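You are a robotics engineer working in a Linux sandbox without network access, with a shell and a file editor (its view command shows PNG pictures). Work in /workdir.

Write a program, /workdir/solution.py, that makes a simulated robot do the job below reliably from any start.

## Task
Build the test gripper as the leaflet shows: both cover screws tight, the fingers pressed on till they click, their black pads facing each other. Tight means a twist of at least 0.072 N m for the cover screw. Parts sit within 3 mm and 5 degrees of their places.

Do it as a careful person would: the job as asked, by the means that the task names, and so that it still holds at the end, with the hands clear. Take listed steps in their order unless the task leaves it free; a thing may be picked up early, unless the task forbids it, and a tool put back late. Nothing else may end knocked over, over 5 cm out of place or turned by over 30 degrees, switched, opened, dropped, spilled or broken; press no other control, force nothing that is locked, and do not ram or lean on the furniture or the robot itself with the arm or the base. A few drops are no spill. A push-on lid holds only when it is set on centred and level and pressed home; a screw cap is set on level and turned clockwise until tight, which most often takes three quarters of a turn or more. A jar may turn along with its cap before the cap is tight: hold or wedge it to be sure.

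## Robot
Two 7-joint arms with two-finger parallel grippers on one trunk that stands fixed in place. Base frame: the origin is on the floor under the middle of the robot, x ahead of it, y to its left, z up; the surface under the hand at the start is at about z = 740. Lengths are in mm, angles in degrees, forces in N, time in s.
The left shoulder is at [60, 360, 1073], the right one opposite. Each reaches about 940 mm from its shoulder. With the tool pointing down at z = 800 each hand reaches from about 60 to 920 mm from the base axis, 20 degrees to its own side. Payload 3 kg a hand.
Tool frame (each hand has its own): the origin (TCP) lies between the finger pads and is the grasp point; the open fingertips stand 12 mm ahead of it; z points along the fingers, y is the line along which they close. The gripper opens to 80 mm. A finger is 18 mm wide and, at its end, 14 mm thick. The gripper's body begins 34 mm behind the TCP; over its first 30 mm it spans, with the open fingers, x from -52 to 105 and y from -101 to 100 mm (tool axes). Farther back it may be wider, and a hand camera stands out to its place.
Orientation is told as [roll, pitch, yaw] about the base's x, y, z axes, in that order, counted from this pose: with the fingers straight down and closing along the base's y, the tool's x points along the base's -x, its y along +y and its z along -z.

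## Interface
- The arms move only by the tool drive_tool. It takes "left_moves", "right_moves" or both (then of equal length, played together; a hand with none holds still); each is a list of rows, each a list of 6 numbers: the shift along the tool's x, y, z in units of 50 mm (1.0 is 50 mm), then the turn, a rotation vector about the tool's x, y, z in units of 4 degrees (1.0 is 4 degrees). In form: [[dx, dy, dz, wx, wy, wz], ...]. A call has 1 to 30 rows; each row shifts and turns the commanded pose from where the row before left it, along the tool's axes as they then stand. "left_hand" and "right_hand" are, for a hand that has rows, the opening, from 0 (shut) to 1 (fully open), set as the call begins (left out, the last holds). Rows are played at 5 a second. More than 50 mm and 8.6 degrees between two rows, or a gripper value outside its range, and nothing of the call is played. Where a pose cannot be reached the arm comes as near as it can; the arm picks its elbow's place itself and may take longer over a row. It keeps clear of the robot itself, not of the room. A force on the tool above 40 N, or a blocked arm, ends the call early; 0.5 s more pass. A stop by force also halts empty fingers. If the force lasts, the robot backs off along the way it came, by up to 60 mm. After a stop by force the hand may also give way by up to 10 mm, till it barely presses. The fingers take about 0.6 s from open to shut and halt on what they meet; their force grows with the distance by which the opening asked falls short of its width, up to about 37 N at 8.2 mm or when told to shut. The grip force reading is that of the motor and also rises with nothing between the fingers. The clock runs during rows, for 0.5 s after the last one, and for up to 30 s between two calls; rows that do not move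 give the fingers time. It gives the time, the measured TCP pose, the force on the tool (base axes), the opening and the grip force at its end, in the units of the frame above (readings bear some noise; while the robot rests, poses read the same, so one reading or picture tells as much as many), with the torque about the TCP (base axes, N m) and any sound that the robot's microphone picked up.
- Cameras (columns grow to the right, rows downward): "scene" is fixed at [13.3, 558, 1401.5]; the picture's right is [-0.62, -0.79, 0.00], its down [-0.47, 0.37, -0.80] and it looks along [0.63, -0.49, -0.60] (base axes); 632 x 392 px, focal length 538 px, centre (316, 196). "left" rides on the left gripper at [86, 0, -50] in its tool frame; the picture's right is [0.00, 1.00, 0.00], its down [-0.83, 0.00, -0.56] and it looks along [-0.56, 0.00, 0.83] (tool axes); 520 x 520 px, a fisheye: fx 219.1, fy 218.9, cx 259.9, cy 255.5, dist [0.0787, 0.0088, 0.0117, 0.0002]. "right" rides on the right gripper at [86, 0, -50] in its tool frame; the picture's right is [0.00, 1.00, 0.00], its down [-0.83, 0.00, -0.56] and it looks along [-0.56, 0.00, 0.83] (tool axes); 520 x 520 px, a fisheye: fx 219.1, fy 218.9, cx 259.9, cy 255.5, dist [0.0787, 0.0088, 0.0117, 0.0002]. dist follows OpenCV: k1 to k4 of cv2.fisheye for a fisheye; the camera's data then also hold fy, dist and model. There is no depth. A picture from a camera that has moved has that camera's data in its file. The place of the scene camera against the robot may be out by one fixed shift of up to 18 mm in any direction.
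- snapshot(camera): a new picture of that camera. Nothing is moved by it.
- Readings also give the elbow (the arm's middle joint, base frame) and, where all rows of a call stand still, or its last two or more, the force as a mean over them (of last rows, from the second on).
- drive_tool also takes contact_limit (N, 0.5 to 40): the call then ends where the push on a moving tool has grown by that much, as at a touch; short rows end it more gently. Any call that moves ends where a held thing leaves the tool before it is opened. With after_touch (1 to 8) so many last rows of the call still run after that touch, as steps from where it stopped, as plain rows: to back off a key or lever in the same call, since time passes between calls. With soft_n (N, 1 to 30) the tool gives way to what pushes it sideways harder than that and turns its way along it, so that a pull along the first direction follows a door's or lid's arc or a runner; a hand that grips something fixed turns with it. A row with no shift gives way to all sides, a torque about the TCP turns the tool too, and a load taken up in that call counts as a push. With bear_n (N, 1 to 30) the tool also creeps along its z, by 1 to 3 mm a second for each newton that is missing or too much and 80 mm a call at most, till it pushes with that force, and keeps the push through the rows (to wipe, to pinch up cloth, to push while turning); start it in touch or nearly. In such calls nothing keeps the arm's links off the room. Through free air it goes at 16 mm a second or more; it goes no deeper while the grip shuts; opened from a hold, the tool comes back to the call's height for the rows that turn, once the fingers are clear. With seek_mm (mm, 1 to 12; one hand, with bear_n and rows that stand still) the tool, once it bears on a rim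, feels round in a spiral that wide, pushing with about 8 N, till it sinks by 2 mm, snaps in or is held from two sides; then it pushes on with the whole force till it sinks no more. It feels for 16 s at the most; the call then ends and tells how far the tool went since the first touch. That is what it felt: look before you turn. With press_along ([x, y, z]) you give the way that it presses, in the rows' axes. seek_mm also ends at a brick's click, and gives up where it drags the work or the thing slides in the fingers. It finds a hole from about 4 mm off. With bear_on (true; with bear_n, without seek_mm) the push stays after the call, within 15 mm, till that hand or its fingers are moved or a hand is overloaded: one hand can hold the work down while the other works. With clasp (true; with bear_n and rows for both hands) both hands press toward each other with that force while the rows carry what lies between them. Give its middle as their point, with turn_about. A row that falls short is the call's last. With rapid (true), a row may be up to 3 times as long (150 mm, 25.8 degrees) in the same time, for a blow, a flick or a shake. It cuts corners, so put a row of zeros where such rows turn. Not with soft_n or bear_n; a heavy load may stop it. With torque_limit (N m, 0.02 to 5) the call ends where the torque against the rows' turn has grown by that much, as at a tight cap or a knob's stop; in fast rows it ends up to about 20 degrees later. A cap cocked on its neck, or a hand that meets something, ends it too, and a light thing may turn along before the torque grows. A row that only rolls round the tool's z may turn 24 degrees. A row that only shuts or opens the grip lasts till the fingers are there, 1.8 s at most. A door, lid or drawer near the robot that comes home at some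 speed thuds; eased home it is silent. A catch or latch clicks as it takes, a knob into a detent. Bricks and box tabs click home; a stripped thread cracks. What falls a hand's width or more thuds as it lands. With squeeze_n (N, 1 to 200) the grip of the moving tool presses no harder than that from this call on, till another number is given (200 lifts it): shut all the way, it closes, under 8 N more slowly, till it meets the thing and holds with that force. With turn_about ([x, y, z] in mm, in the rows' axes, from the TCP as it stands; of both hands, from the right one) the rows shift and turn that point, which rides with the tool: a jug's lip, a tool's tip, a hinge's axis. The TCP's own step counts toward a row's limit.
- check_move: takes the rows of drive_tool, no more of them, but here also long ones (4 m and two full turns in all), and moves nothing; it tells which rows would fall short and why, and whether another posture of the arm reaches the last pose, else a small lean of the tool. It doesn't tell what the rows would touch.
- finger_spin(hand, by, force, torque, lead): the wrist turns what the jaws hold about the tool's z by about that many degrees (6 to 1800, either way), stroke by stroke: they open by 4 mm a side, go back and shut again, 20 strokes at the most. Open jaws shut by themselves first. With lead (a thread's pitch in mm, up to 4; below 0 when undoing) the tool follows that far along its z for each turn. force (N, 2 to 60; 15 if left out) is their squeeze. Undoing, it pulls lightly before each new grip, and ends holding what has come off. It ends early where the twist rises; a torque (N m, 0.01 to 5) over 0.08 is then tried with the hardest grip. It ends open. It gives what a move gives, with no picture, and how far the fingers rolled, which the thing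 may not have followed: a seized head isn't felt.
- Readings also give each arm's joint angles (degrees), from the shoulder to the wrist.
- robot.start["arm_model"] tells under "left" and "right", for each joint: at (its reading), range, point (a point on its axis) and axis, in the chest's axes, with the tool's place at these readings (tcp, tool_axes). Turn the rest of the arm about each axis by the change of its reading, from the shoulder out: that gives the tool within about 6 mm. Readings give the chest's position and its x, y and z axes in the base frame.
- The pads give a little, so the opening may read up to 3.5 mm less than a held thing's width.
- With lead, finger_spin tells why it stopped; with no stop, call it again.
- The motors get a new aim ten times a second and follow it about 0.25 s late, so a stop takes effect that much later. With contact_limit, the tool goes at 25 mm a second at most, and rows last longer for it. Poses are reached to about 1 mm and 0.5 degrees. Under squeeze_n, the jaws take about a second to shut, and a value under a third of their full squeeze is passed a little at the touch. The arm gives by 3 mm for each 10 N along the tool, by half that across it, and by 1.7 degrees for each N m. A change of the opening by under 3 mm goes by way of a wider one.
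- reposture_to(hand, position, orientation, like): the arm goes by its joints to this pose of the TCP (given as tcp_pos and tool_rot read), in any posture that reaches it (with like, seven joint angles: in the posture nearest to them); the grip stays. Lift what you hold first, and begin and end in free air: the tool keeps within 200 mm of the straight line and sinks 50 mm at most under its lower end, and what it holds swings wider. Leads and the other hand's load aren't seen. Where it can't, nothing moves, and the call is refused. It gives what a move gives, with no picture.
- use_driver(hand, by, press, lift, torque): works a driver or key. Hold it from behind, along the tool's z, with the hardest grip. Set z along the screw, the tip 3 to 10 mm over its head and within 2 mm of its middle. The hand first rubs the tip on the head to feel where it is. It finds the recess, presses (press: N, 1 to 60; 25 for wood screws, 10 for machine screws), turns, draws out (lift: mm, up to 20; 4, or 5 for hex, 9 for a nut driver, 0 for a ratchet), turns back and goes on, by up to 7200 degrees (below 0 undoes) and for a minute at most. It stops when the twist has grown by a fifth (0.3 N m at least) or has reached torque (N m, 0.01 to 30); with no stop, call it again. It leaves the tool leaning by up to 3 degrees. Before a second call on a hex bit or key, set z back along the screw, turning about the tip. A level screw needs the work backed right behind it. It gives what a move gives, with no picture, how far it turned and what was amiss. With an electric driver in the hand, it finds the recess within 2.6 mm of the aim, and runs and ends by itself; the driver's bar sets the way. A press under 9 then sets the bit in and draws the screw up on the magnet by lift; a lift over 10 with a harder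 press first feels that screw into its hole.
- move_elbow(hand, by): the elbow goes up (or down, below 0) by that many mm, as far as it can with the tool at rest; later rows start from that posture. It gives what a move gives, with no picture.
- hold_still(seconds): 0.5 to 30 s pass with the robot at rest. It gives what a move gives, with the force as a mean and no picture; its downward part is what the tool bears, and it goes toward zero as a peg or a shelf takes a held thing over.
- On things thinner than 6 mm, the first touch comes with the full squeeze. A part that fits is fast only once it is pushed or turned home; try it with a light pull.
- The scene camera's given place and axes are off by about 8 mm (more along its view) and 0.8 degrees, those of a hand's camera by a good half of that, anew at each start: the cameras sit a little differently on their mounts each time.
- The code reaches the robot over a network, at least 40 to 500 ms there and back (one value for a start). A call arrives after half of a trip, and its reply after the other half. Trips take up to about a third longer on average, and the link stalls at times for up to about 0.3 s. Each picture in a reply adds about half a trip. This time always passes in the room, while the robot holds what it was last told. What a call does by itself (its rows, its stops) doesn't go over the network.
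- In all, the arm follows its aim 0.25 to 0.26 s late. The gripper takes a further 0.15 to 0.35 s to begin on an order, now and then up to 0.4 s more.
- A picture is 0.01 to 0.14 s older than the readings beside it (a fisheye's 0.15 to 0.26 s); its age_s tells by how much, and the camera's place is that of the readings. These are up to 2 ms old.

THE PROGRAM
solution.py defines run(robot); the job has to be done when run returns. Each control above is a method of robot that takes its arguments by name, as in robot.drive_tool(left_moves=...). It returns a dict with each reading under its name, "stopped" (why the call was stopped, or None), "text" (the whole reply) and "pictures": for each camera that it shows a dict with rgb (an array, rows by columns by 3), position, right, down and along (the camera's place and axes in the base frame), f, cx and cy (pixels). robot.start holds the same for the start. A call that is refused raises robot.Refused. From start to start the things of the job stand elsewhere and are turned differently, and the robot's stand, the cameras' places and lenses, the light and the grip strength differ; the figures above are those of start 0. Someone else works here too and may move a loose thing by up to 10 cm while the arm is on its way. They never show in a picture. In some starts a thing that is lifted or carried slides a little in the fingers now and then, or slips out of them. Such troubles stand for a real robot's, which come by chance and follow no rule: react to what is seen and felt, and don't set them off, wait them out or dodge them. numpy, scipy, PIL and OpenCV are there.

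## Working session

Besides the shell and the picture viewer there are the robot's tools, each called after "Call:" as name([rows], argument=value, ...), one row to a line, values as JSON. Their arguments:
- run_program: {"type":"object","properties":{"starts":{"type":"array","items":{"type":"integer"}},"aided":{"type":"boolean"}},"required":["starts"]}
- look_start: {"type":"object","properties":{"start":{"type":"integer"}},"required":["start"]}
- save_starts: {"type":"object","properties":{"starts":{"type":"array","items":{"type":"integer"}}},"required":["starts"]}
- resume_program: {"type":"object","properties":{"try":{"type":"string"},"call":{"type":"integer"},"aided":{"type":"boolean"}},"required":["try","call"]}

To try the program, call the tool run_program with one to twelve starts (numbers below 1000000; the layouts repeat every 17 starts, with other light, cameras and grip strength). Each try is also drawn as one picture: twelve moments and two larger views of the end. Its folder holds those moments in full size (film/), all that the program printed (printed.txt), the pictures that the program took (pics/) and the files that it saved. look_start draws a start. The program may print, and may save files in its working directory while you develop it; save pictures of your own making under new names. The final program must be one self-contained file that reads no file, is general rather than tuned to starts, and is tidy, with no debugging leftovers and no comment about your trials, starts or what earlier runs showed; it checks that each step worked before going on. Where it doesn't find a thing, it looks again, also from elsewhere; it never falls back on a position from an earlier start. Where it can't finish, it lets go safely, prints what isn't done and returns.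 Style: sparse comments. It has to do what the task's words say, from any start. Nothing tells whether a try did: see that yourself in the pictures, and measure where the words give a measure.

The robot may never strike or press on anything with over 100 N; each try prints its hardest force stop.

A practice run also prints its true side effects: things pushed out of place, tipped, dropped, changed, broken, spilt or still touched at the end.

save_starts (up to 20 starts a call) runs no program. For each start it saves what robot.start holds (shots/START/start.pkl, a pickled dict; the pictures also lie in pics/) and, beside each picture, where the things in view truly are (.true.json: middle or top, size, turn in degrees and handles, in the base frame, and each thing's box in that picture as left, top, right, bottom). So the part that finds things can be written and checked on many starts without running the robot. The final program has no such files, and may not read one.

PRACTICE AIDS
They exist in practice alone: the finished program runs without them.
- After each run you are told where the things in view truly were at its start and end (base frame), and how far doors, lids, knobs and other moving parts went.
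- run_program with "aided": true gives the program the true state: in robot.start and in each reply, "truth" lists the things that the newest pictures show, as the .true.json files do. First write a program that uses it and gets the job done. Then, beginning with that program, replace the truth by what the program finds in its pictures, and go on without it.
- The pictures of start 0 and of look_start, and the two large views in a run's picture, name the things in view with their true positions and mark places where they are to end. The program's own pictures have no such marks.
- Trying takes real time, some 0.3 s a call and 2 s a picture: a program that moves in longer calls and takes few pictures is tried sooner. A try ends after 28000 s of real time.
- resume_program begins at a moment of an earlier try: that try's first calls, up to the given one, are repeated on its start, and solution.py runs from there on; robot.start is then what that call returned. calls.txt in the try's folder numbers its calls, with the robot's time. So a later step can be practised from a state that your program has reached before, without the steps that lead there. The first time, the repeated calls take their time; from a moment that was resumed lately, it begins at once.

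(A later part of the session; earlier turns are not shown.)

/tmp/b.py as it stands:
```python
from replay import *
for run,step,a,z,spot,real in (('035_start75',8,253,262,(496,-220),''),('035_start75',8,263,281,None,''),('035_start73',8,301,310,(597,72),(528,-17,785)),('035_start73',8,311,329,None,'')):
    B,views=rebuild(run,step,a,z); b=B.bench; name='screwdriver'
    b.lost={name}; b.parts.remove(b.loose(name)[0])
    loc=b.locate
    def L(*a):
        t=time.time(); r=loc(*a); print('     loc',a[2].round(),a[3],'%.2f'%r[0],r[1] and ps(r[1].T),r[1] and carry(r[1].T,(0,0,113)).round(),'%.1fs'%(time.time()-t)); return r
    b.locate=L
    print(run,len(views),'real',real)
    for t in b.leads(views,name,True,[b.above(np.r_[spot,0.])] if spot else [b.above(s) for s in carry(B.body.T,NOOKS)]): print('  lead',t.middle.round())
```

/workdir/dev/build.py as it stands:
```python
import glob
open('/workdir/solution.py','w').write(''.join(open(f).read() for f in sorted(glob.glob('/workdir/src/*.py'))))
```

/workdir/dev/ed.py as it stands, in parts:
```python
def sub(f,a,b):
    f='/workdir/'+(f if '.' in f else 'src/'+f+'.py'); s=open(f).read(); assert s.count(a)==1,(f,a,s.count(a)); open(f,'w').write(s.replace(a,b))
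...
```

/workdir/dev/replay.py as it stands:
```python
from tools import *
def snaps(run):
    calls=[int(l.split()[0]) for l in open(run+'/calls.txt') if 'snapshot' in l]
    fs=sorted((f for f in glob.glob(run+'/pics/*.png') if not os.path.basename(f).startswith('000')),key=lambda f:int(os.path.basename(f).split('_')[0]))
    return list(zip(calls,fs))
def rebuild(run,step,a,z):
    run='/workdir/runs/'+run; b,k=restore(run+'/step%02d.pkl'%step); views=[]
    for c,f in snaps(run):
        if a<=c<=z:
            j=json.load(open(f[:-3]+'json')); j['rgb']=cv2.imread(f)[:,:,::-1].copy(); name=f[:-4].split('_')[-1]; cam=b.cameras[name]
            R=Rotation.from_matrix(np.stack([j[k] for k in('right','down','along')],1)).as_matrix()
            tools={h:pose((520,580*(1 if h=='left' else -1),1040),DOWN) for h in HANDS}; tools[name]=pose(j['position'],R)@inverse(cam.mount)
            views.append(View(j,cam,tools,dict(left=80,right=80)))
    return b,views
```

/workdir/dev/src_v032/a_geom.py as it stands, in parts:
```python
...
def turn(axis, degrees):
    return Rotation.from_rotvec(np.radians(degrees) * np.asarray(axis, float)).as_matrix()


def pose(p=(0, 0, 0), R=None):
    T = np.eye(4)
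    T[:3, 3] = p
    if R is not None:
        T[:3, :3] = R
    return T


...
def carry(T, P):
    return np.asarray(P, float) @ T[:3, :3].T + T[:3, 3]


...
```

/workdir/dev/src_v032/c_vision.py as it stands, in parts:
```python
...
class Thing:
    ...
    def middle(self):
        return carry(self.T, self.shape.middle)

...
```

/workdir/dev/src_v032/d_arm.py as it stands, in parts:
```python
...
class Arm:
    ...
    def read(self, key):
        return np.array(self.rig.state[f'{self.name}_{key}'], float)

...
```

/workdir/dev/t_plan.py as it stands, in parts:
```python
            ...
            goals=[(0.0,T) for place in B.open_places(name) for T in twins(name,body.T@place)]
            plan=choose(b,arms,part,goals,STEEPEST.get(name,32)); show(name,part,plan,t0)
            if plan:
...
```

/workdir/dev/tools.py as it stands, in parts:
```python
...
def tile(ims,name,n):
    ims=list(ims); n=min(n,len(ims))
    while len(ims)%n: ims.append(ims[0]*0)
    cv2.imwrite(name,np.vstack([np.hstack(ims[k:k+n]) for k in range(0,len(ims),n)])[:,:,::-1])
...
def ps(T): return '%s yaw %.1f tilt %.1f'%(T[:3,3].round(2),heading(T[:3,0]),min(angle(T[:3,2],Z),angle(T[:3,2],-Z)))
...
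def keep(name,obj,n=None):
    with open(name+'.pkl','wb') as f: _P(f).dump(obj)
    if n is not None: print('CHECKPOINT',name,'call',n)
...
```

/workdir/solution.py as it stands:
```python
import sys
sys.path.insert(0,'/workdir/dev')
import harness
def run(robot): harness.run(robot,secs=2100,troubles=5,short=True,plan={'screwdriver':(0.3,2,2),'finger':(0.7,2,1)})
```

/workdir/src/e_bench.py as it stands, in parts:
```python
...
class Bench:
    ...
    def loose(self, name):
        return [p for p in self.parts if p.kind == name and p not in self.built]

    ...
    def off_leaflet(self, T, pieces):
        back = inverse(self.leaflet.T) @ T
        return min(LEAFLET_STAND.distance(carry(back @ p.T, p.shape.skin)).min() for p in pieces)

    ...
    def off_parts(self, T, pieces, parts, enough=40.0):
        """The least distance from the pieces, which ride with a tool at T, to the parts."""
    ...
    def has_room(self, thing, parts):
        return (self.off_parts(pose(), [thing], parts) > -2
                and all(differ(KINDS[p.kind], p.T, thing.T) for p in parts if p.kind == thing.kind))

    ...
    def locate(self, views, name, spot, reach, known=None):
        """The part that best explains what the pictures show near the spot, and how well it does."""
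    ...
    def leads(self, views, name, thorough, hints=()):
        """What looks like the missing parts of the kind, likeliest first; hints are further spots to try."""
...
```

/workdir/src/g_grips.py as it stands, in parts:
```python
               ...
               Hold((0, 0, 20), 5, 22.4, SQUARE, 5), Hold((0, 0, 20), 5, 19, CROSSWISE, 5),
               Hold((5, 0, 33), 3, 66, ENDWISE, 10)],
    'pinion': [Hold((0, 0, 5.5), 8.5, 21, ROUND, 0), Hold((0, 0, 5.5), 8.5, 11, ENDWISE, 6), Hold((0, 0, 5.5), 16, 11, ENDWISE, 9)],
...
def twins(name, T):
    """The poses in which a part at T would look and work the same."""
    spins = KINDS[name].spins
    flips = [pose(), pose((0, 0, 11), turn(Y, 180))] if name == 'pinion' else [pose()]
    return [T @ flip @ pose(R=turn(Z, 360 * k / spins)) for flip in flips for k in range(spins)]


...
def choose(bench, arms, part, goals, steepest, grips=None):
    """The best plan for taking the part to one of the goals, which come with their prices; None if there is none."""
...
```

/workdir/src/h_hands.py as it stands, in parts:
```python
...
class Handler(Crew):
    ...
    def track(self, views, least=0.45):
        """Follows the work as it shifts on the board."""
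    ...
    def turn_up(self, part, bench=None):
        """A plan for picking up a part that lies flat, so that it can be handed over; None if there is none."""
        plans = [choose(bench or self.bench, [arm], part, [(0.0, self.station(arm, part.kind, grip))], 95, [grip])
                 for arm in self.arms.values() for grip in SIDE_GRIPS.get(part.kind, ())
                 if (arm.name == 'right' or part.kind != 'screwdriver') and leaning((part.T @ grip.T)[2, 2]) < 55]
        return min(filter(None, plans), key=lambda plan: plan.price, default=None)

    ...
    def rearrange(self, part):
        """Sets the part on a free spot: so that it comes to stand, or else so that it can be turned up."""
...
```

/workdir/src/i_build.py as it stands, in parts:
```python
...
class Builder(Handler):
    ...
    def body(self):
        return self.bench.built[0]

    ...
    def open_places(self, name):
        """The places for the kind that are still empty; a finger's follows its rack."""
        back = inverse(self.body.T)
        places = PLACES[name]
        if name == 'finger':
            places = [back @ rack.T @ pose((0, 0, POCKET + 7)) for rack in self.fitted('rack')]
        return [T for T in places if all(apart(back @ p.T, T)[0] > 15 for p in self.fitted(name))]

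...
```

View /tmp/s.png

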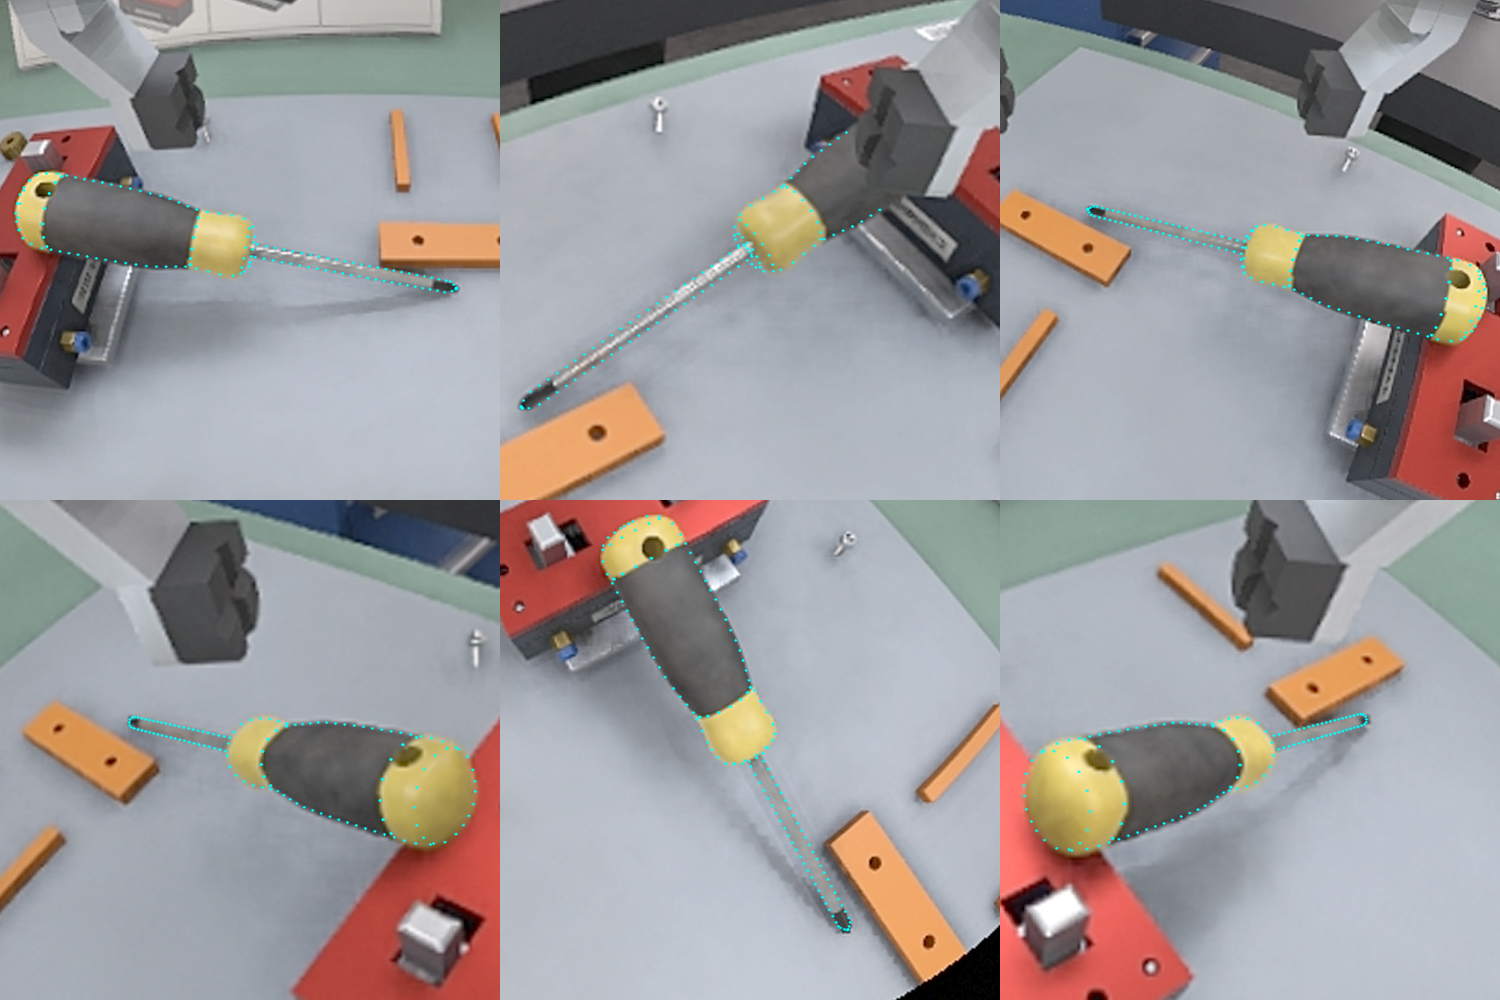

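```bash
cd /workdir/dev; export OMP_NUM_THREADS=1 OPENBLAS_NUM_THREADS=1; sed -i 's/STEEPEST.get(name,32)/32/' t_plan.py; cat ed.py; cat > /tmp/e.py <<'E'
from ed import *
sub('e_bench.py',"""        return (self.off_parts(pose(), [thing], parts) > -2
""","""        return (self.off_parts(pose(), [thing], parts) > (-9 if thing.kind == 'screwdriver' else -2)
""")
E
PYTHONPATH=.:$PYTHONPATH python /tmp/e.py; PYTHONPATH=.:$PYTHONPATH python /tmp/b.py; grep -n "DRIVER_GRIPS" t_plan.py; cat t_stress.py
```

```text
def sub(f,a,b):
    f='/workdir/'+(f if '.' in f else 'src/'+f+'.py'); s=open(f).read(); assert s.count(a)==1,(f,a,s.count(a)); open(f,'w').write(s.replace(a,b))
def between(f,a,b,new):
    f='/workdir/'+(f if '.' in f else 'src/'+f+'.py'); s=open(f).read(); assert s.count(a)==1,(f,a,s.count(a)); i=s.index(a); j=s.index(b,i) if b else len(s); open(f,'w').write(s[:i]+new+s[j:])
035_start75 3 real 
     loc [ 487. -156.  780.] 16 0.18 [ 484.57 -260.01  749.68] yaw -96.8 tilt 64.5 [ 497. -159.  798.] 8.1s
     loc [ 496. -220.  755.] 32 0.18 [ 494.42 -292.18  750.88] yaw -88.3 tilt 73.8 [ 491. -184.  782.] 15.7s
035_start75 6 real 
     loc [ 491. -168.  780.] 16 0.23 [ 494.69 -285.52  753.73] yaw -88.4 tilt 74.1 [ 492. -177.  785.] 8.4s
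     loc [495. -61. 807.] 32 0.17 [474.92  21.97 871.56] yaw -84.1 tilt 63.6 [485. -79. 821.] 14.8s
     loc [443. -61. 807.] 32 0.04 [ 465.01 -202.45  833.98] yaw -90.3 tilt 89.6 [466. -89. 835.] 14.3s
     loc [547. -61. 807.] 32 0.02 [449.49 -29.8  764.1 ] yaw 180.0 tilt 54.7 [542. -30. 829.] 13.8s
     loc [ 495. -111.  755.] 32 0.14 [ 486.02 -245.12  754.76] yaw -95.8 tilt 64.8 [ 496. -143.  803.] 13.9s
     loc [ 443. -111.  755.] 32 0.09 [556.63 -87.53 807.78] yaw -0.7 tilt 87.1 [444. -86. 813.] 13.4s
     loc [ 547. -111.  755.] 32 0.06 [408.61 -97.68 758.52] yaw 171.5 tilt 87.1 [ 520. -114.  764.] 13.6s
     loc [494. -11. 755.] 32 0.04 [436.79 -17.32 746.74] yaw -178.1 tilt 53.1 [527. -14. 815.] 14.7s
     loc [442. -11. 755.] 32 0.12 [540.16 -16.83 758.41] yaw -0.3 tilt 87.1 [427. -16. 764.] 15.0s
     loc [546. -11. 755.] 32 0.00 None None 14.0s
     loc [403. -62. 755.] 32 0.06 [530.67 -30.25 802.27] yaw -179.9 tilt 89.8 [418. -30. 802.] 16.0s
     loc [587. -61. 755.] 32 0.10 [444.14 -29.44 807.82] yaw -179.5 tilt 87.1 [557. -28. 813.] 15.7s
035_start73 3 real (528, -17, 785)
     loc [365. 104. 770.] 16 0.14 [446.28 184.99 748.54] yaw 53.5 tilt 87.2 [379.  94. 754.] 7.4s
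     loc [ 402. -120.  770.] 16 0.19 [431.13  -4.66 748.37] yaw 78.8 tilt 87.1 [ 409. -115.  754.] 7.0s
     loc [796.  30. 770.] 16 0.08 [672.94  66.77 748.43] yaw 159.8 tilt 87.2 [779.  28. 754.] 7.8s
     loc [597.  72. 816.] 32 0.05 [670.98   9.5  798.44] yaw -57.2 tilt 87.0 [610. 104. 804.] 15.1s
035_start73 6 real 
     loc [519. -26. 780.] 16 0.44 [587.43  61.91 809.77] yaw -126.9 tilt 75.6 [522. -26. 782.] 7.4s
     loc [625.  22. 807.] 32 0.06 [562.92 143.11 824.46] yaw 111.9 tilt 87.2 [605.  38. 830.] 15.1s
     loc [651. -23. 807.] 32 0.03 [564.23  44.01 774.27] yaw -59.7 tilt 87.4 [621. -53. 769.] 16.2s
     loc [600.  67. 807.] 32 0.04 [615.58 -32.5  765.27] yaw -64.8 tilt 63.6 [572.  59. 816.] 14.6s
     loc [669.  47. 755.] 32 0.00 None None 15.6s
     loc [695.   1. 755.] 32 0.04 [635.45  70.02 799.4 ] yaw 119.7 tilt 88.4 [691. -28. 803.] 15.2s
     loc [643.  92. 755.] 32 0.01 [677.47   6.37 767.76] yaw -48.0 tilt 57.3 [614.  77. 829.] 14.0s
     loc [582.  -3. 755.] 32 0.03 [620.65 -35.64 760.15] yaw -44.1 tilt 50.9 [558.  25. 831.] 14.3s
     loc [608. -48. 755.] 32 0.08 [567.1   34.91 758.43] yaw 119.5 tilt 87.1 [623. -63. 764.] 14.0s
     loc [556.  42. 755.] 32 0.00 None None 13.9s
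     loc [671. -58. 755.] 32 0.05 [579.99  34.29 799.14] yaw 123.9 tilt 87.2 [643. -59. 805.] 15.4s
     loc [580. 102. 755.] 32 0.07 [612.05 -27.55 802.71] yaw -65.2 tilt 87.2 [565.  75. 808.] 13.8s
  lead [528. -17. 784.]
30:                plan=choose(b,[B.arms['right']],part,[(0,pose((520,-150,845),turn(Z,-90)))],95,[DRIVER_GRIPS['right']])
"""Planner stress test: a part is dropped at random near the work; moves are teleports."""
from tools import *
import sys,collections
STEP={'pinion':1,'rack':4,'screw':8,'finger':10,'screwdriver':9,'cover':6}
class Done(Exception): pass
def fake(b,trace):
    bench=b.bench
    def find(name): return b.victim
    def pick(part,plan):
        plan.arm.held=Thing(part.kind,part.shape,inverse(plan.grip.T),plan.arm.name); plan.arm.part=part; bench.parts.remove(part); return plan.arm
    def set_down(arm,goal):
        p=arm.part; arm.held=None; R=goal[:3,:3]
        if p.kind=='pinion' and R[2,2]<0: R=R@turn(Y,180)
        if p.kind in TIPS and angle(R[:,2],Z)<45: 
            goal=standing(p.shape,np.r_[carry(goal,p.shape.middle)[:2],bench.level],swing(R[:,2],Z)@R)
        p.T=goal; bench.parts.append(p); trace.append('move '+p.kind); return p
    def slide(part,goal):
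        if choose(bench,b.arms.values(),part,[(0.0,part.T)],50) is None: raise Trouble('no hold on body')
        bench.move_work(goal); trace.append('slide')
    def insert(*a): trace.append('in'); raise Done
    def hand_over(*a): trace.append('over'); raise Done
    b.find,b.pick,b.set_down,b.slide,b.insert,b.hand_over=find,pick,set_down,slide,insert,hand_over
    b.examine=lambda p:True; b.centre=lambda:None; b.seated=lambda p:False
def trial(path,name,rng,near):
    b,k=restore(path); bench=b.bench; kind=KINDS[name]
    part=min(bench.loose(name),key=lambda p:np.linalg.norm(p.middle-b.body.middle)); others=[p for p in bench.parts if p is not part]
    if name=='screwdriver': b.driver_home=part.T
    rests={'rack':[0,0,1,2,2,5],'screw':[1],'pinion':[0,0,1],'finger':[1,2,3,4]}.get(name,[0])
    for _ in range(200):
        r=rng.choice(rests); R=turn(Z,rng.uniform(0,360))@swing(unit(np.array(kind.rests[r],float)),-Z)
        s=rng.uniform(); spot=(b.body.middle*(1-s)+part.middle*s if not near else b.body.middle)+np.r_[rng.normal(0,45 if not near else 55,2),0]
        spot[2]=0; T=standing(kind.shape,spot,R); P=carry(T,kind.shape.skin); g=bench.ground(P)
        on=bench.off_parts(pose(),[Thing(name,kind.shape,shifted(T,Z*bench.level))],bench.built)<0
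        if np.ptp(g)>0: continue
        lift=g.max()
        if on:
            rel=Relief(bench,bench.built,np.r_[spot[:2],bench.level],kind.shape.radius+5); h=rel(P)
            if np.ptp(h)>0.5: continue
            lift=h.max()
        t=Thing(name,kind.shape,shifted(T,Z*lift))
        if bench.off_parts(pose(),[t],[p for p in others if not on or p not in bench.built])>0.5 and bench.off_leaflet(pose(),[t])>0: break
    part.T=t.T; b.victim=part; trace=[]; fake(b,trace); first=(inverse(b.body.T)@pose(part.middle))[:3,3].round(); keep('/tmp/last_case',(path,name,t.T))
    try:
        b.take_driver() if name=='screwdriver' else b.mount(name)
    except Done: pass
    except Trouble as e: trace.append('FAIL '+str(e)[:22])
    return r,first,trace,t.T
if __name__=='__main__':
    name=sys.argv[1]; rng=np.random.default_rng(int(sys.argv[3]) if len(sys.argv)>3 else 0); count=collections.Counter(); fails=[]
    paths=sorted(glob.glob('/workdir/runs/028_*/step%02d.pkl'%(STEP[name]+(name=='finger')*2))+glob.glob('/workdir/runs/031_*/step%02d.pkl'%(STEP[name]+(name=='finger'))))
    t0=time.time()
    for i in range(int(sys.argv[2])):
        p=paths[i%len(paths)]; r,first,trace,T=trial(p,name,rng,i%2); count[' '.join(trace)]+=1
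        if 'FAIL' in trace[-1] or len(trace)>3: print(p[14:26],'rest',r,'at',first,trace); fails.append((p,name,T))
    print(dict(count),'%.0f s'%(time.time()-t0)); keep('/tmp/fails_'+name,fails)Traceback (most recent call last):
  File "/tmp/e.py", line 2, in <module>
    sub('e_bench.py',"""        return (self.off_parts(pose(), [thing], parts) > -2
    ~~~^^^^^^^^^^^^^^^^^^^^^^^^^^^^^^^^^^^^^^^^^^^^^^^^^^^^^^^^^^^^^^^^^^^^^^^^^^^^
    ""","""        return (self.off_parts(pose(), [thing], parts) > (-9 if thing.kind == 'screwdriver' else -2)
    ^^^^^^^^^^^^^^^^^^^^^^^^^^^^^^^^^^^^^^^^^^^^^^^^^^^^^^^^^^^^^^^^^^^^^^^^^^^^^^^^^^^^^^^^^^^^^^^^^^^^^^^^^^^
    """)
    ^^^^
  File "/workdir/dev/ed.py", line 2, in sub
    f='/workdir/'+(f if '.' in f else 'src/'+f+'.py'); s=open(f).read(); assert s.count(a)==1,(f,a,s.count(a)); open(f,'w').write(s.replace(a,b))
                                                         ~~~~^^^
FileNotFoundError: [Errno 2] No such file or directory: '/workdir/e_bench.py'
```

```bash
cd /workdir/dev; export OMP_NUM_THREADS=1 OPENBLAS_NUM_THREADS=1; sed -i "s/e_bench.py/e_bench/" /tmp/e.py; PYTHONPATH=.:$PYTHONPATH python /tmp/e.py; 
python - <<'E'
s=open('t_plan.py').read()
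s=s.replace("plan=choose(b,[B.arms['right']],part,[(0,pose((520,-150,845),turn(Z,-90)))],95,[DRIVER_GRIPS['right']])","plan=B.turn_up(part)")
open('t_plan.py','w').write(s)
E
(timeout 560 python t_plan.py 0 1 2 3 4 5 6 7 8 9 10 11 12 13 14 15 16 > /tmp/p1.txt 2>&1 &) ;
sed -i "s/,('035_start73',8,301,310,(597,72),(528,-17,785)),('035_start73',8,311,329,None,''))/)/" /tmp/b.py; PYTHONPATH=.:$PYTHONPATH python /tmp/b.py; cat /tmp/p1.txt
```

```text
035_start75 3 real 
     loc [ 487. -156.  780.] 16 0.34 [ 493.11 -269.    756.59] yaw -88.9 tilt 73.0 [ 491. -161.  790.] 7.6s
     loc [ 496. -220.  755.] 32 0.19 [ 500.33 -298.13  758.59] yaw -79.7 tilt 87.3 [ 480. -187.  764.] 14.6s
  lead [ 491. -171.  786.]
035_start75 6 real 
     loc [ 491. -168.  780.] 16 0.53 [ 489.51 -268.19  751.54] yaw -90.1 tilt 71.3 [ 490. -161.  788.] 8.0s
     loc [495. -61. 807.] 32 0.17 [474.92  21.97 871.56] yaw -84.1 tilt 63.6 [485. -79. 821.] 12.9s
     loc [443. -61. 807.] 32 0.04 [ 465.01 -202.45  833.98] yaw -90.3 tilt 89.6 [466. -89. 835.] 12.9s
     loc [547. -61. 807.] 32 0.10 [458.27 -36.59 758.54] yaw -179.6 tilt 87.2 [571. -36. 764.] 12.1s
     loc [ 495. -111.  755.] 32 0.27 [ 489.68 -247.19  758.08] yaw -89.9 tilt 70.6 [ 490. -141.  796.] 12.0s
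     loc [ 443. -111.  755.] 32 0.09 [556.63 -87.53 807.78] yaw -0.7 tilt 87.1 [444. -86. 813.] 11.9s
     loc [ 547. -111.  755.] 32 0.06 [408.61 -97.68 758.52] yaw 171.5 tilt 87.1 [ 520. -114.  764.] 11.2s
     loc [494. -11. 755.] 32 0.07 [413.46 -13.78 764.71] yaw 177.9 tilt 87.1 [526. -18. 770.] 11.5s
     loc [442. -11. 755.] 32 0.12 [540.16 -16.83 758.41] yaw -0.3 tilt 87.1 [427. -16. 764.] 12.1s
     loc [546. -11. 755.] 32 0.10 [440.54 -22.61 758.35] yaw -179.7 tilt 87.1 [553. -22. 764.] 12.4s
     loc [403. -62. 755.] 32 0.08 [529.49 -37.03 758.47] yaw -0.5 tilt 87.1 [417. -36. 764.] 13.5s
     loc [587. -61. 755.] 32 0.10 [444.14 -29.44 807.82] yaw -179.5 tilt 87.1 [557. -28. 813.] 12.9s
  lead [ 490. -172.  784.]
```

```bash
cd /workdir/dev; export OMP_NUM_THREADS=1 OPENBLAS_NUM_THREADS=1; cat > /tmp/c.py <<'E'
from replay import *
def P(p): return p and '%s price %.1f grip %.0f w%.0f open %.0f'%(p.arm.name,p.price,p.grip.price,p.grip.width,p.opening)
B,v1=rebuild('035_start75',8,253,262); b=B.bench
name='screwdriver'; b.lost={name}; b.parts.remove(b.loose(name)[0])
t=b.leads(v1,name,True,[])[0]; b.parts.append(t); print(ps(t.T))
r,s=b.locate(v1,name,carry(t.T,KINDS[name].mark),10,t); print(r,ps(s.T)); t.T=s.T
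print(P(B.turn_up(t)))
for run,step,a,z,spot in (('035_start73',9,578,586,(560,9,765)),):
    B,views=rebuild(run,step,a,z); b=B.bench; b.lost={'finger'}
    print(ps(B.body.T),[ (p.kind,p.middle.round()) for p in b.parts])
    tile([(255*(v.rgb/255.)**0.7).astype(np.uint8)[::-1,::-1] for v in views],'/tmp/s.png',3)
E
PYTHONPATH=.:$PYTHONPATH python /tmp/c.py; ./L 035_start73 560 640 200; cat /tmp/p1.txt
```

```text
[ 493.11 -269.    756.59] yaw -88.9 tilt 73.0
0.34010680276901145 [ 493.13 -269.01  756.63] yaw -88.8 tilt 73.0
right price 17.0 grip 0 w32 open 48
[625.65  21.21 796.17] yaw 119.8 tilt 0.0 [('finger', array([578., 256., 773.])), ('finger', array([457.,  18., 783.])), ('pinion', array([527., 115., 756.])), ('body', array([626.,  21., 773.])), ('rack', array([618.,  34., 801.])), ('rack', array([634.,   7., 801.])), ('cover', array([626.,  21., 799.])), ('screw', array([597.,  71., 802.])), ('screw', array([654., -28., 802.])), ('screwdriver', array([ 505., -272.,  763.]))]
 562 898 ~ truth gripper finger [561.0, 9.0, 765.0] 30.0 98
 568 908 discover 3 [] n 9
 568 908 leads finger [[560, 9, 765]]
 577 949 locate finger 0.67 [590.51 20.84 771.93] yaw 36.6 tilt 81.1 err [-0.6 -0.1 0.6] true yaw 30 tilt 98
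 577 949 examined True 
 586 965 locate finger 0.67 [590.91 20.86 771.39] yaw 32.6 tilt 81.5 err [-0.3 0. 0.3] true yaw 30 tilt 98
 595 980 centred [('rack', 34.5, 'err [ 0.8 -0.5 0.2] t'), ('rack', -35.0, 'err [ 0.9 -0. 0.2] t')]
 599 991 ! drive_ ['row 6 (left hand): touch'] [578.9 13.4 786.8] F [ 0.6 -1.6 0.4]
 599 991 PRINT something is in the way of taking the finger; trying again
 617 1023 locate finger 0.63 [590.41 21.54 771.67] yaw 34.1 tilt 81.4 err [ 0.4 -0.7 0.5] true yaw 29 tilt 98
 626 1037 centred [('rack', 34.4, 'err [-0. 0.3 0.2] t'), ('rack', -35.3, 'err [-0.4 0.4 0.2] t')]
 630 1046 ! drive_ ['row 7 (left hand): touch'] [577.8 14.9 788.1] F [-0.7 1. 0.8]
 630 1046 PRINT something is in the way of taking the finger; trying again
== 0 body [523.66 -23.28 795.64] yaw 0.0 tilt 0.0 room 32
    screw [536.  55. 759.] left price 7.0 grip 0 w9 open 25 lean 0>0 tilt 0 7.5s
== 1 body [497.01  53.6  795.48] yaw 0.0 tilt 0.0 room 36
    screw [ 722. -229.  743.] NO PLAN 0.0s
    bring screw [ 722. -229.  743.] NO PLAN 0.6s
    screw [ 722. -229.  743.] NO PLAN 0.0s
    bring screw [ 722. -229.  743.] NO PLAN 0.6s
    screw [ 722. -229.  743.] NO PLAN 0.0s
    bring screw [ 722. -229.  743.] NO PLAN 0.6s
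    finger [722.   2. 773.] NO PLAN 0.4s
    bring finger [722.   2. 773.] left price 27.3 grip 7 w19 open 35 lean 50>50 tilt 0 1.0s
== 2 body [485.39 -58.18 795.44] yaw 180.0 tilt 0.0 room 68
    pinion [500. 166. 750.] NO PLAN 0.0s
    bring pinion [500. 166. 750.] left price 16.5 grip 0 w21 open 37 lean 40>18 tilt 148 0.4s
    pinion [554.  48. 760.] left price 14.8 grip 2 w21 open 37 lean 8>30 tilt 180 1.9s
    rack [ 722. -158.  762.] right price 8.5 grip 4 w10 open 26 lean 17>0 tilt 0 0.3s
    finger [755.  69. 751.] NO PLAN 0.0s
    bring finger [755.  69. 751.] left price 20.9 grip 5 w19 open 35 lean 0>0 tilt 90 0.2s
    finger [497.  89. 761.] NO PLAN 0.0s
    bring finger [497.  89. 761.] left price 21.0 grip 5 w19 open 35 lean 0>0 tilt 90 0.3s
    finger [497.  89. 761.] NO PLAN 0.0s
    bring finger [497.  89. 761.] left price 21.0 grip 5 w19 open 35 lean 0>0 tilt 90 0.3s
== 3 body [558.25   0.99 795.5 ] yaw 0.0 tilt 0.0 room 52
== 4     bring body [ 756. -113.  773.] right price 21.7 grip 0 w54 open 70 lean 0>0 tilt 0 0.9s
body [610.63 109.95 795.55] yaw 120.0 tilt 0.0 room 26
    screw [830. -86. 759.] right price 7.8 grip 0 w9 open 25 lean 10>10 tilt 0 5.7s
    finger [862.  45. 783.] left price 9.8 grip 0 w19 open 35 lean 30>30 tilt 0 1.8s
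== 5     bring body [ 644. -150.  773.] right price 10.6 grip 0 w54 open 70 lean 0>0 tilt 0 0.2s
body [624.99  22.18 795.68] yaw 120.0 tilt 0.0 room 36
    rack [530. -25. 767.] right price 8.3 grip 6 w10 open 26 lean 0>0 tilt 0 1.0s
== 6     bring body [692. -37. 773.] left price 19.0 grip 0 w54 open 70 lean 1>0 tilt 0 0.2s
body [665.82   4.17 795.41] yaw 150.0 tilt 0.0 room 31
    rack [842. -95. 759.] right price 20.3 grip 4 w10 open 26 lean 22>30 tilt 0 1.1s
== 7 body [494.64 -59.07 795.58] yaw 0.0 tilt 0.0 room 38
== 8 body [537.62  -2.94 795.53] yaw 0.0 tilt 0.0 room 37
== 9 body [528.03 -63.25 795.8 ] yaw 30.0 tilt 0.0 room 40
    finger [577. 309. 752.] NO PLAN 0.0s
    bring finger [577. 309. 752.] left price 18.5 grip 5 w19 open 35 lean 0>0 tilt 90 0.2s
    finger [484.  90. 761.] NO PLAN 0.0s
    bring finger [484.  90. 761.] left price 18.3 grip 5 w19 open 35 lean 0>0 tilt 90 0.2s
    finger [484.  90. 761.] NO PLAN 0.0s
    bring finger [484.  90. 761.] left price 18.3 grip 5 w19 open 35 lean 0>0 tilt 90 0.2s
== 10     bring body [797. -43. 773.] right price 16.0 grip 0 w54 open 70 lean 0>0 tilt 0 1.4s
body [553.65 -16.06 795.49] yaw 150.0 tilt 0.0 room 17
    pinion [836.  66. 746.] left price 13.1 grip 0 w21 open 37 lean 10>10 tilt 0 3.0s
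== 11     bring body [507.  86. 774.] left price 7.8 grip 0 w54 open 70 lean 0>0 tilt 0 0.1s
body [511.9   62.   795.58] yaw 60.0 tilt 0.0 room 47
    rack [769. -42. 767.] right price 7.6 grip 4 w14 open 30 lean 1>0 tilt 0 0.7s
== 12 body [541.85   2.53 795.59] yaw 0.0 tilt 0.0 room 68
== 13     bring body [675.  -1. 769.] left price 12.6 grip 0 w54 open 70 lean 8>0 tilt 0 0.4s
body [468.24  17.88 795.46] yaw 120.0 tilt 0.0 room 30
    pinion [657. 256. 749.] left price 9.2 grip 0 w21 open 37 lean 24>10 tilt 0 1.9s
    finger [596. 334. 751.] NO PLAN 0.0s
    bring finger [596. 334. 751.] left price 21.8 grip 5 w19 open 35 lean 0>0 tilt 90 0.2s
    finger [602.  -1. 761.] NO PLAN 0.0s
    bring finger [602.  -1. 761.] right price 21.3 grip 5 w19 open 35 lean 0>0 tilt 90 0.2s
    finger [388. 178. 761.] NO PLAN 0.0s
    bring finger [388. 178. 761.] right price 21.8 grip 5 w19 open 35 lean 0>0 tilt 90 0.3s
== 14     bring body [ 754. -136.  772.] right price 9.3 grip 0 w54 open 70 lean 5>0 tilt 0 0.3s
body [562.56 -47.92 795.46] yaw -120.0 tilt 0.0 room 26
    pinion [508. 244. 750.] left price 8.4 grip 0 w21 open 37 lean 38>0 tilt 0 1.8s
== 15     bring body [791.  -5. 773.] right price 33.3 grip 2 w54 open 70 lean 10>10 tilt 0 2.2s
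body [688.46  37.78 795.58] yaw 150.0 tilt 0.0 room 18
    screw [626. -56. 759.] left price 6.7 grip 0 w9 open 25 lean 0>0 tilt 0 3.9s
== 16     bring body [751. -72. 772.] right price 12.8 grip 0 w54 open 70 lean 5>0 tilt 0 0.3s
body [580.64 -23.28 795.47] yaw 0.0 tilt 0.0 room 27
    screw [483. -15. 759.] left price 6.9 grip 0 w9 open 25 lean 10>10 tilt 0 3.2s
```

View /tmp/s.png

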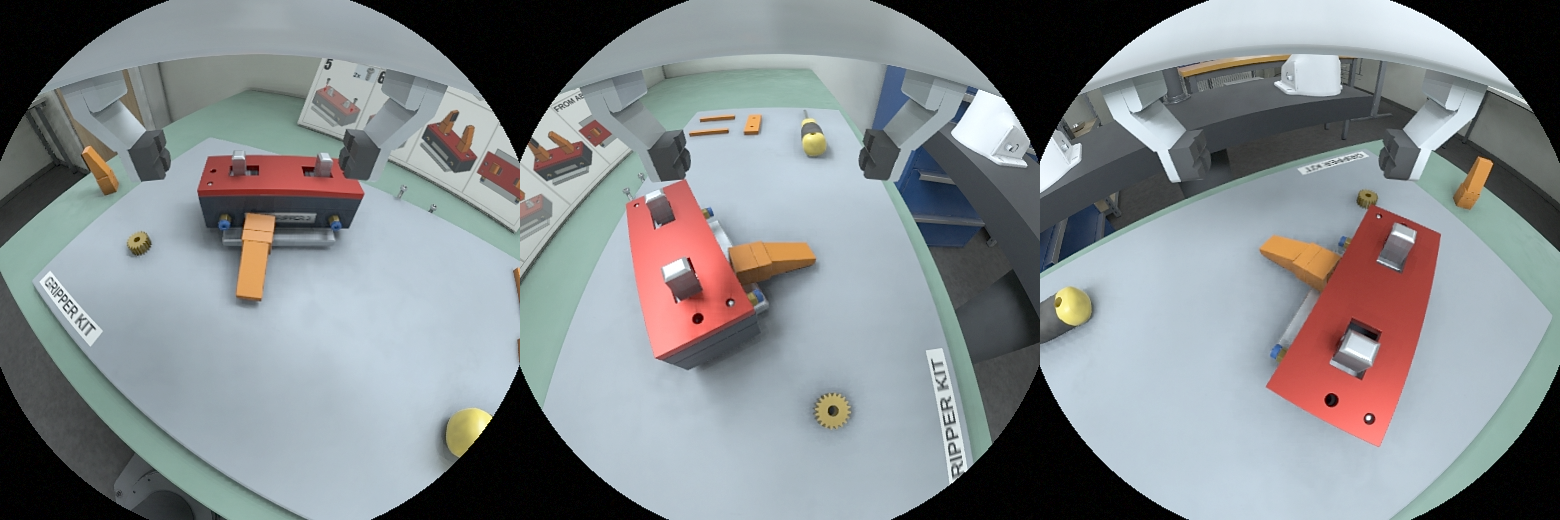

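```bash
cd /workdir/dev; export OMP_NUM_THREADS=1 OPENBLAS_NUM_THREADS=1; cat > /tmp/a.py <<'E'
from replay import *
def P(p): return p and '%s price %.1f grip %.0f w%.0f open %.0f tool %s'%(p.arm.name,p.price,p.grip.price,p.grip.width,p.opening,'')
for run,step,a,z,spot in (('035_start81',10,530,541,(740,82,750)),('035_start73',9,578,586,(570,14,765))):
    B,views=rebuild(run,step,a,z); b=B.bench; b.lost={'finger'}
    if '73' in run: B.track(views,FAINT)
    gone=min(b.loose('finger'),key=lambda p:np.linalg.norm(p.middle-B.body.middle)); b.parts.remove(gone)
    r,t=b.locate(views[:3],'finger',np.array(spot,float),21); b.parts.append(t); print(run,r,ps(t.T),t.middle, 'leaflet gap',b.off_leaflet(pose(),[t]),'leaflet',ps(b.leaflet.T),'axis',t.T[:3,:3].round(2))
    t0=time.time()
    goals=[(0.0,T) for place in B.open_places('finger') for T in twins('finger',B.body.T@place)]
    print(' direct',P(choose(b,B.arms.values(),t,goals,32)),' turn_up',P(p:=B.turn_up(t)),p and ps(t.T@p.grip.T))
    B.bring=lambda part,goals:(print(' bring',P(p:=choose(b,B.arms.values(),part,goals,85)),p and ps(part.T@p.grip.T)),p)[1]
    B.make_room=lambda p:print(' make room')
    B.rearrange(t); print(time.time()-t0)
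    if '81' in run: tile([(255*(v.rgb/255.)**0.7).astype(np.uint8)[::-1,::-1] for v in views],'/tmp/s.png',3); keep('/tmp/c81',(B,t))
E
PYTHONPATH=.:$PYTHONPATH python /tmp/a.py
```

```text
035_start81 0.5984734301635938 [742.21  48.24 755.99] yaw 93.3 tilt 75.4 [740.31  80.44 748.88] leaflet gap 8.404144439612748 leaflet [764.21  27.99 745.73] yaw -85.1 tilt 0.0 axis [[-0.01  1.   -0.06]
 [ 0.25  0.06  0.97]
 [ 0.97 -0.   -0.25]]
 direct None  turn_up None None
 bring None None
 make room
2.169144868850708Traceback (most recent call last):
  File "/tmp/a.py", line 14, in <module>
    if '81' in run: tile([(255*(v.rgb/255.)**0.7).astype(np.uint8)[::-1,::-1] for v in views],'/tmp/s.png',3); keep('/tmp/c81',(B,t))
                                                                                                               ~~~~^^^^^^^^^^^^^^^^^^
  File "/workdir/dev/tools.py", line 55, in keep
    with open(name+'.pkl','wb') as f: _P(f).dump(obj)
                                      ~~~~~~~~~~^^^^^
_pickle.PicklingError: Can't pickle <function <lambda> at 0x7f62b2e5a480>: attribute lookup <lambda> on __main__ failed
```

View /tmp/s.png

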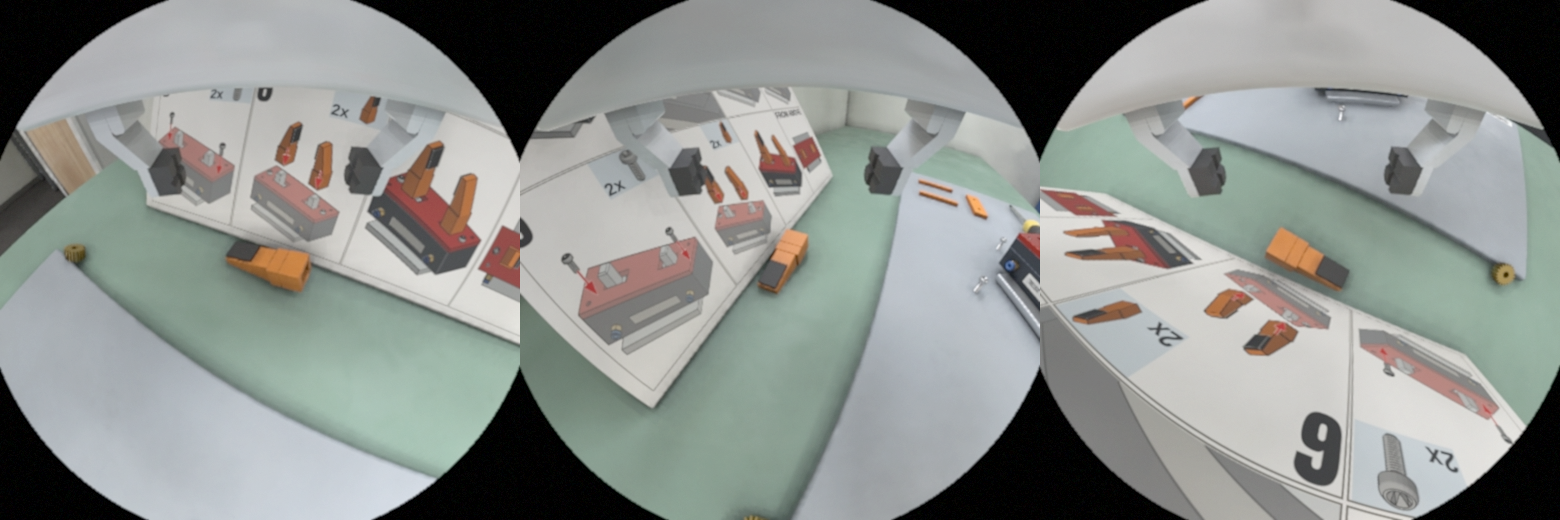

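```bash
cd /workdir/dev; export OMP_NUM_THREADS=1 OPENBLAS_NUM_THREADS=1; cat > /tmp/e.py <<'E'
from ed import *
sub('g_grips',"""               Hold((5, 0, 33), 3, 66, ENDWISE, 10)],""","""               Hold((5, 0, 33), 3, 66, ENDWISE, 10), Hold((2, 0, 32.5), 3, 69, [turn(Y, 14.6) @ way for way in ENDWISE], 12)],""")
E
PYTHONPATH=.:$PYTHONPATH python /tmp/e.py; sed -i "/if '81' in run/d" /tmp/a.py; PYTHONPATH=.:$PYTHONPATH python /tmp/a.py
```

```text
035_start81 0.5984734301635938 [742.21  48.24 755.99] yaw 93.3 tilt 75.4 [740.31  80.44 748.88] leaflet gap 8.404144439612748 leaflet [764.21  27.99 745.73] yaw -85.1 tilt 0.0 axis [[-0.01  1.   -0.06]
 [ 0.25  0.06  0.97]
 [ 0.97 -0.   -0.25]]
 direct None  turn_up None None
 bring left price 38.1 grip 16 w69 open 80 tool  [732.82  79.7  757.85] yaw -176.6 tilt 10.0
2.3854217529296875
035_start73 0.47418086625830497 [591.07  22.25 770.17] yaw 32.2 tilt 81.9 [560.92  10.14 764.27] leaflet gap 271.64383568287343 leaflet [ 852.77 -101.85  745.15] yaw -99.5 tilt 0.0 axis [[ 0.12  0.38 -0.92]
 [ 0.08 -0.93 -0.37]
 [-0.99 -0.03 -0.14]]
 direct None  turn_up None None
 bring right price 18.8 grip 2 w19 open 35 tool  [548.13   4.89 765.59] yaw -158.1 tilt 8.2
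2.8038861751556396
```

```bash
cd /workdir; export OMP_NUM_THREADS=1 OPENBLAS_NUM_THREADS=1; python dev/build.py; python -m pyflakes solution.py 2>&1 | head; python - <<'E'
import ast,builtins,symtable
src=open('/workdir/solution.py').read(); tree=ast.parse(src)
ns={}; exec(compile(src,'s','exec'),ns)
def walk(t):
    for s in t.get_symbols():
        if s.is_global() and s.is_referenced() and s.get_name() not in ns and not hasattr(builtins,s.get_name()): print('undefined',t.get_name(),s.get_name())
    for c in t.get_children(): walk(c)
walk(symtable.symtable(src,'s','exec'))
names=[n.id for n in ast.walk(tree) if isinstance(n,ast.Name) and isinstance(n.ctx,ast.Load)]+[n.attr for n in ast.walk(tree) if isinstance(n,ast.Attribute) and isinstance(n.ctx,ast.Load)]
for n in ast.walk(tree):
    if isinstance(n,(ast.FunctionDef,ast.ClassDef)) and n.name not in names and not n.name.startswith('__'): print('unused',n.name)
for k in ns:
    if k.isupper() and k not in names: print('unused',k)
stored={n.attr for n in ast.walk(tree) if isinstance(n,ast.Attribute) and isinstance(n.ctx,ast.Store)}|{n.name for n in ast.walk(tree) if isinstance(n,ast.FunctionDef)}
for n in ast.walk(tree):
    if isinstance(n,ast.Attribute) and isinstance(n.value,ast.Name) and n.value.id in('self','bench','arm','left','giver','taker') and n.attr not in stored: print('attr?',n.value.id,n.attr,n.lineno)
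print(max(len(l) for l in src.splitlines()))
E
cp solution.py dev/solution_v036.py; rm -rf dev/src_v036; cp -r src dev/src_v036; du -sh runs; df -h /workdir | tail -1; free -m
```

```text
python3.13: No module named pyflakes
undefined top s
undefined top x
undefined top r
undefined top y
undefined top loop
undefined top a
undefined top b
undefined top yaw
undefined top half
undefined top ends
undefined top z
undefined top price
undefined top way
undefined top k
undefined top width
unused run
attr? self STEP 826
attr? self INSET 828
attr? self INSET 831
attr? self SKY 832
attr? self INSET 832
attr? self SKY 831
attr? self STEP 836
132
4.8G	runs
/dev/vda        252G  6.2G   75G   8% /
               total        used        free      shared  buff/cache   available
Mem:            3987         435        3249          13         584        3552
Swap:              0           0           0
```

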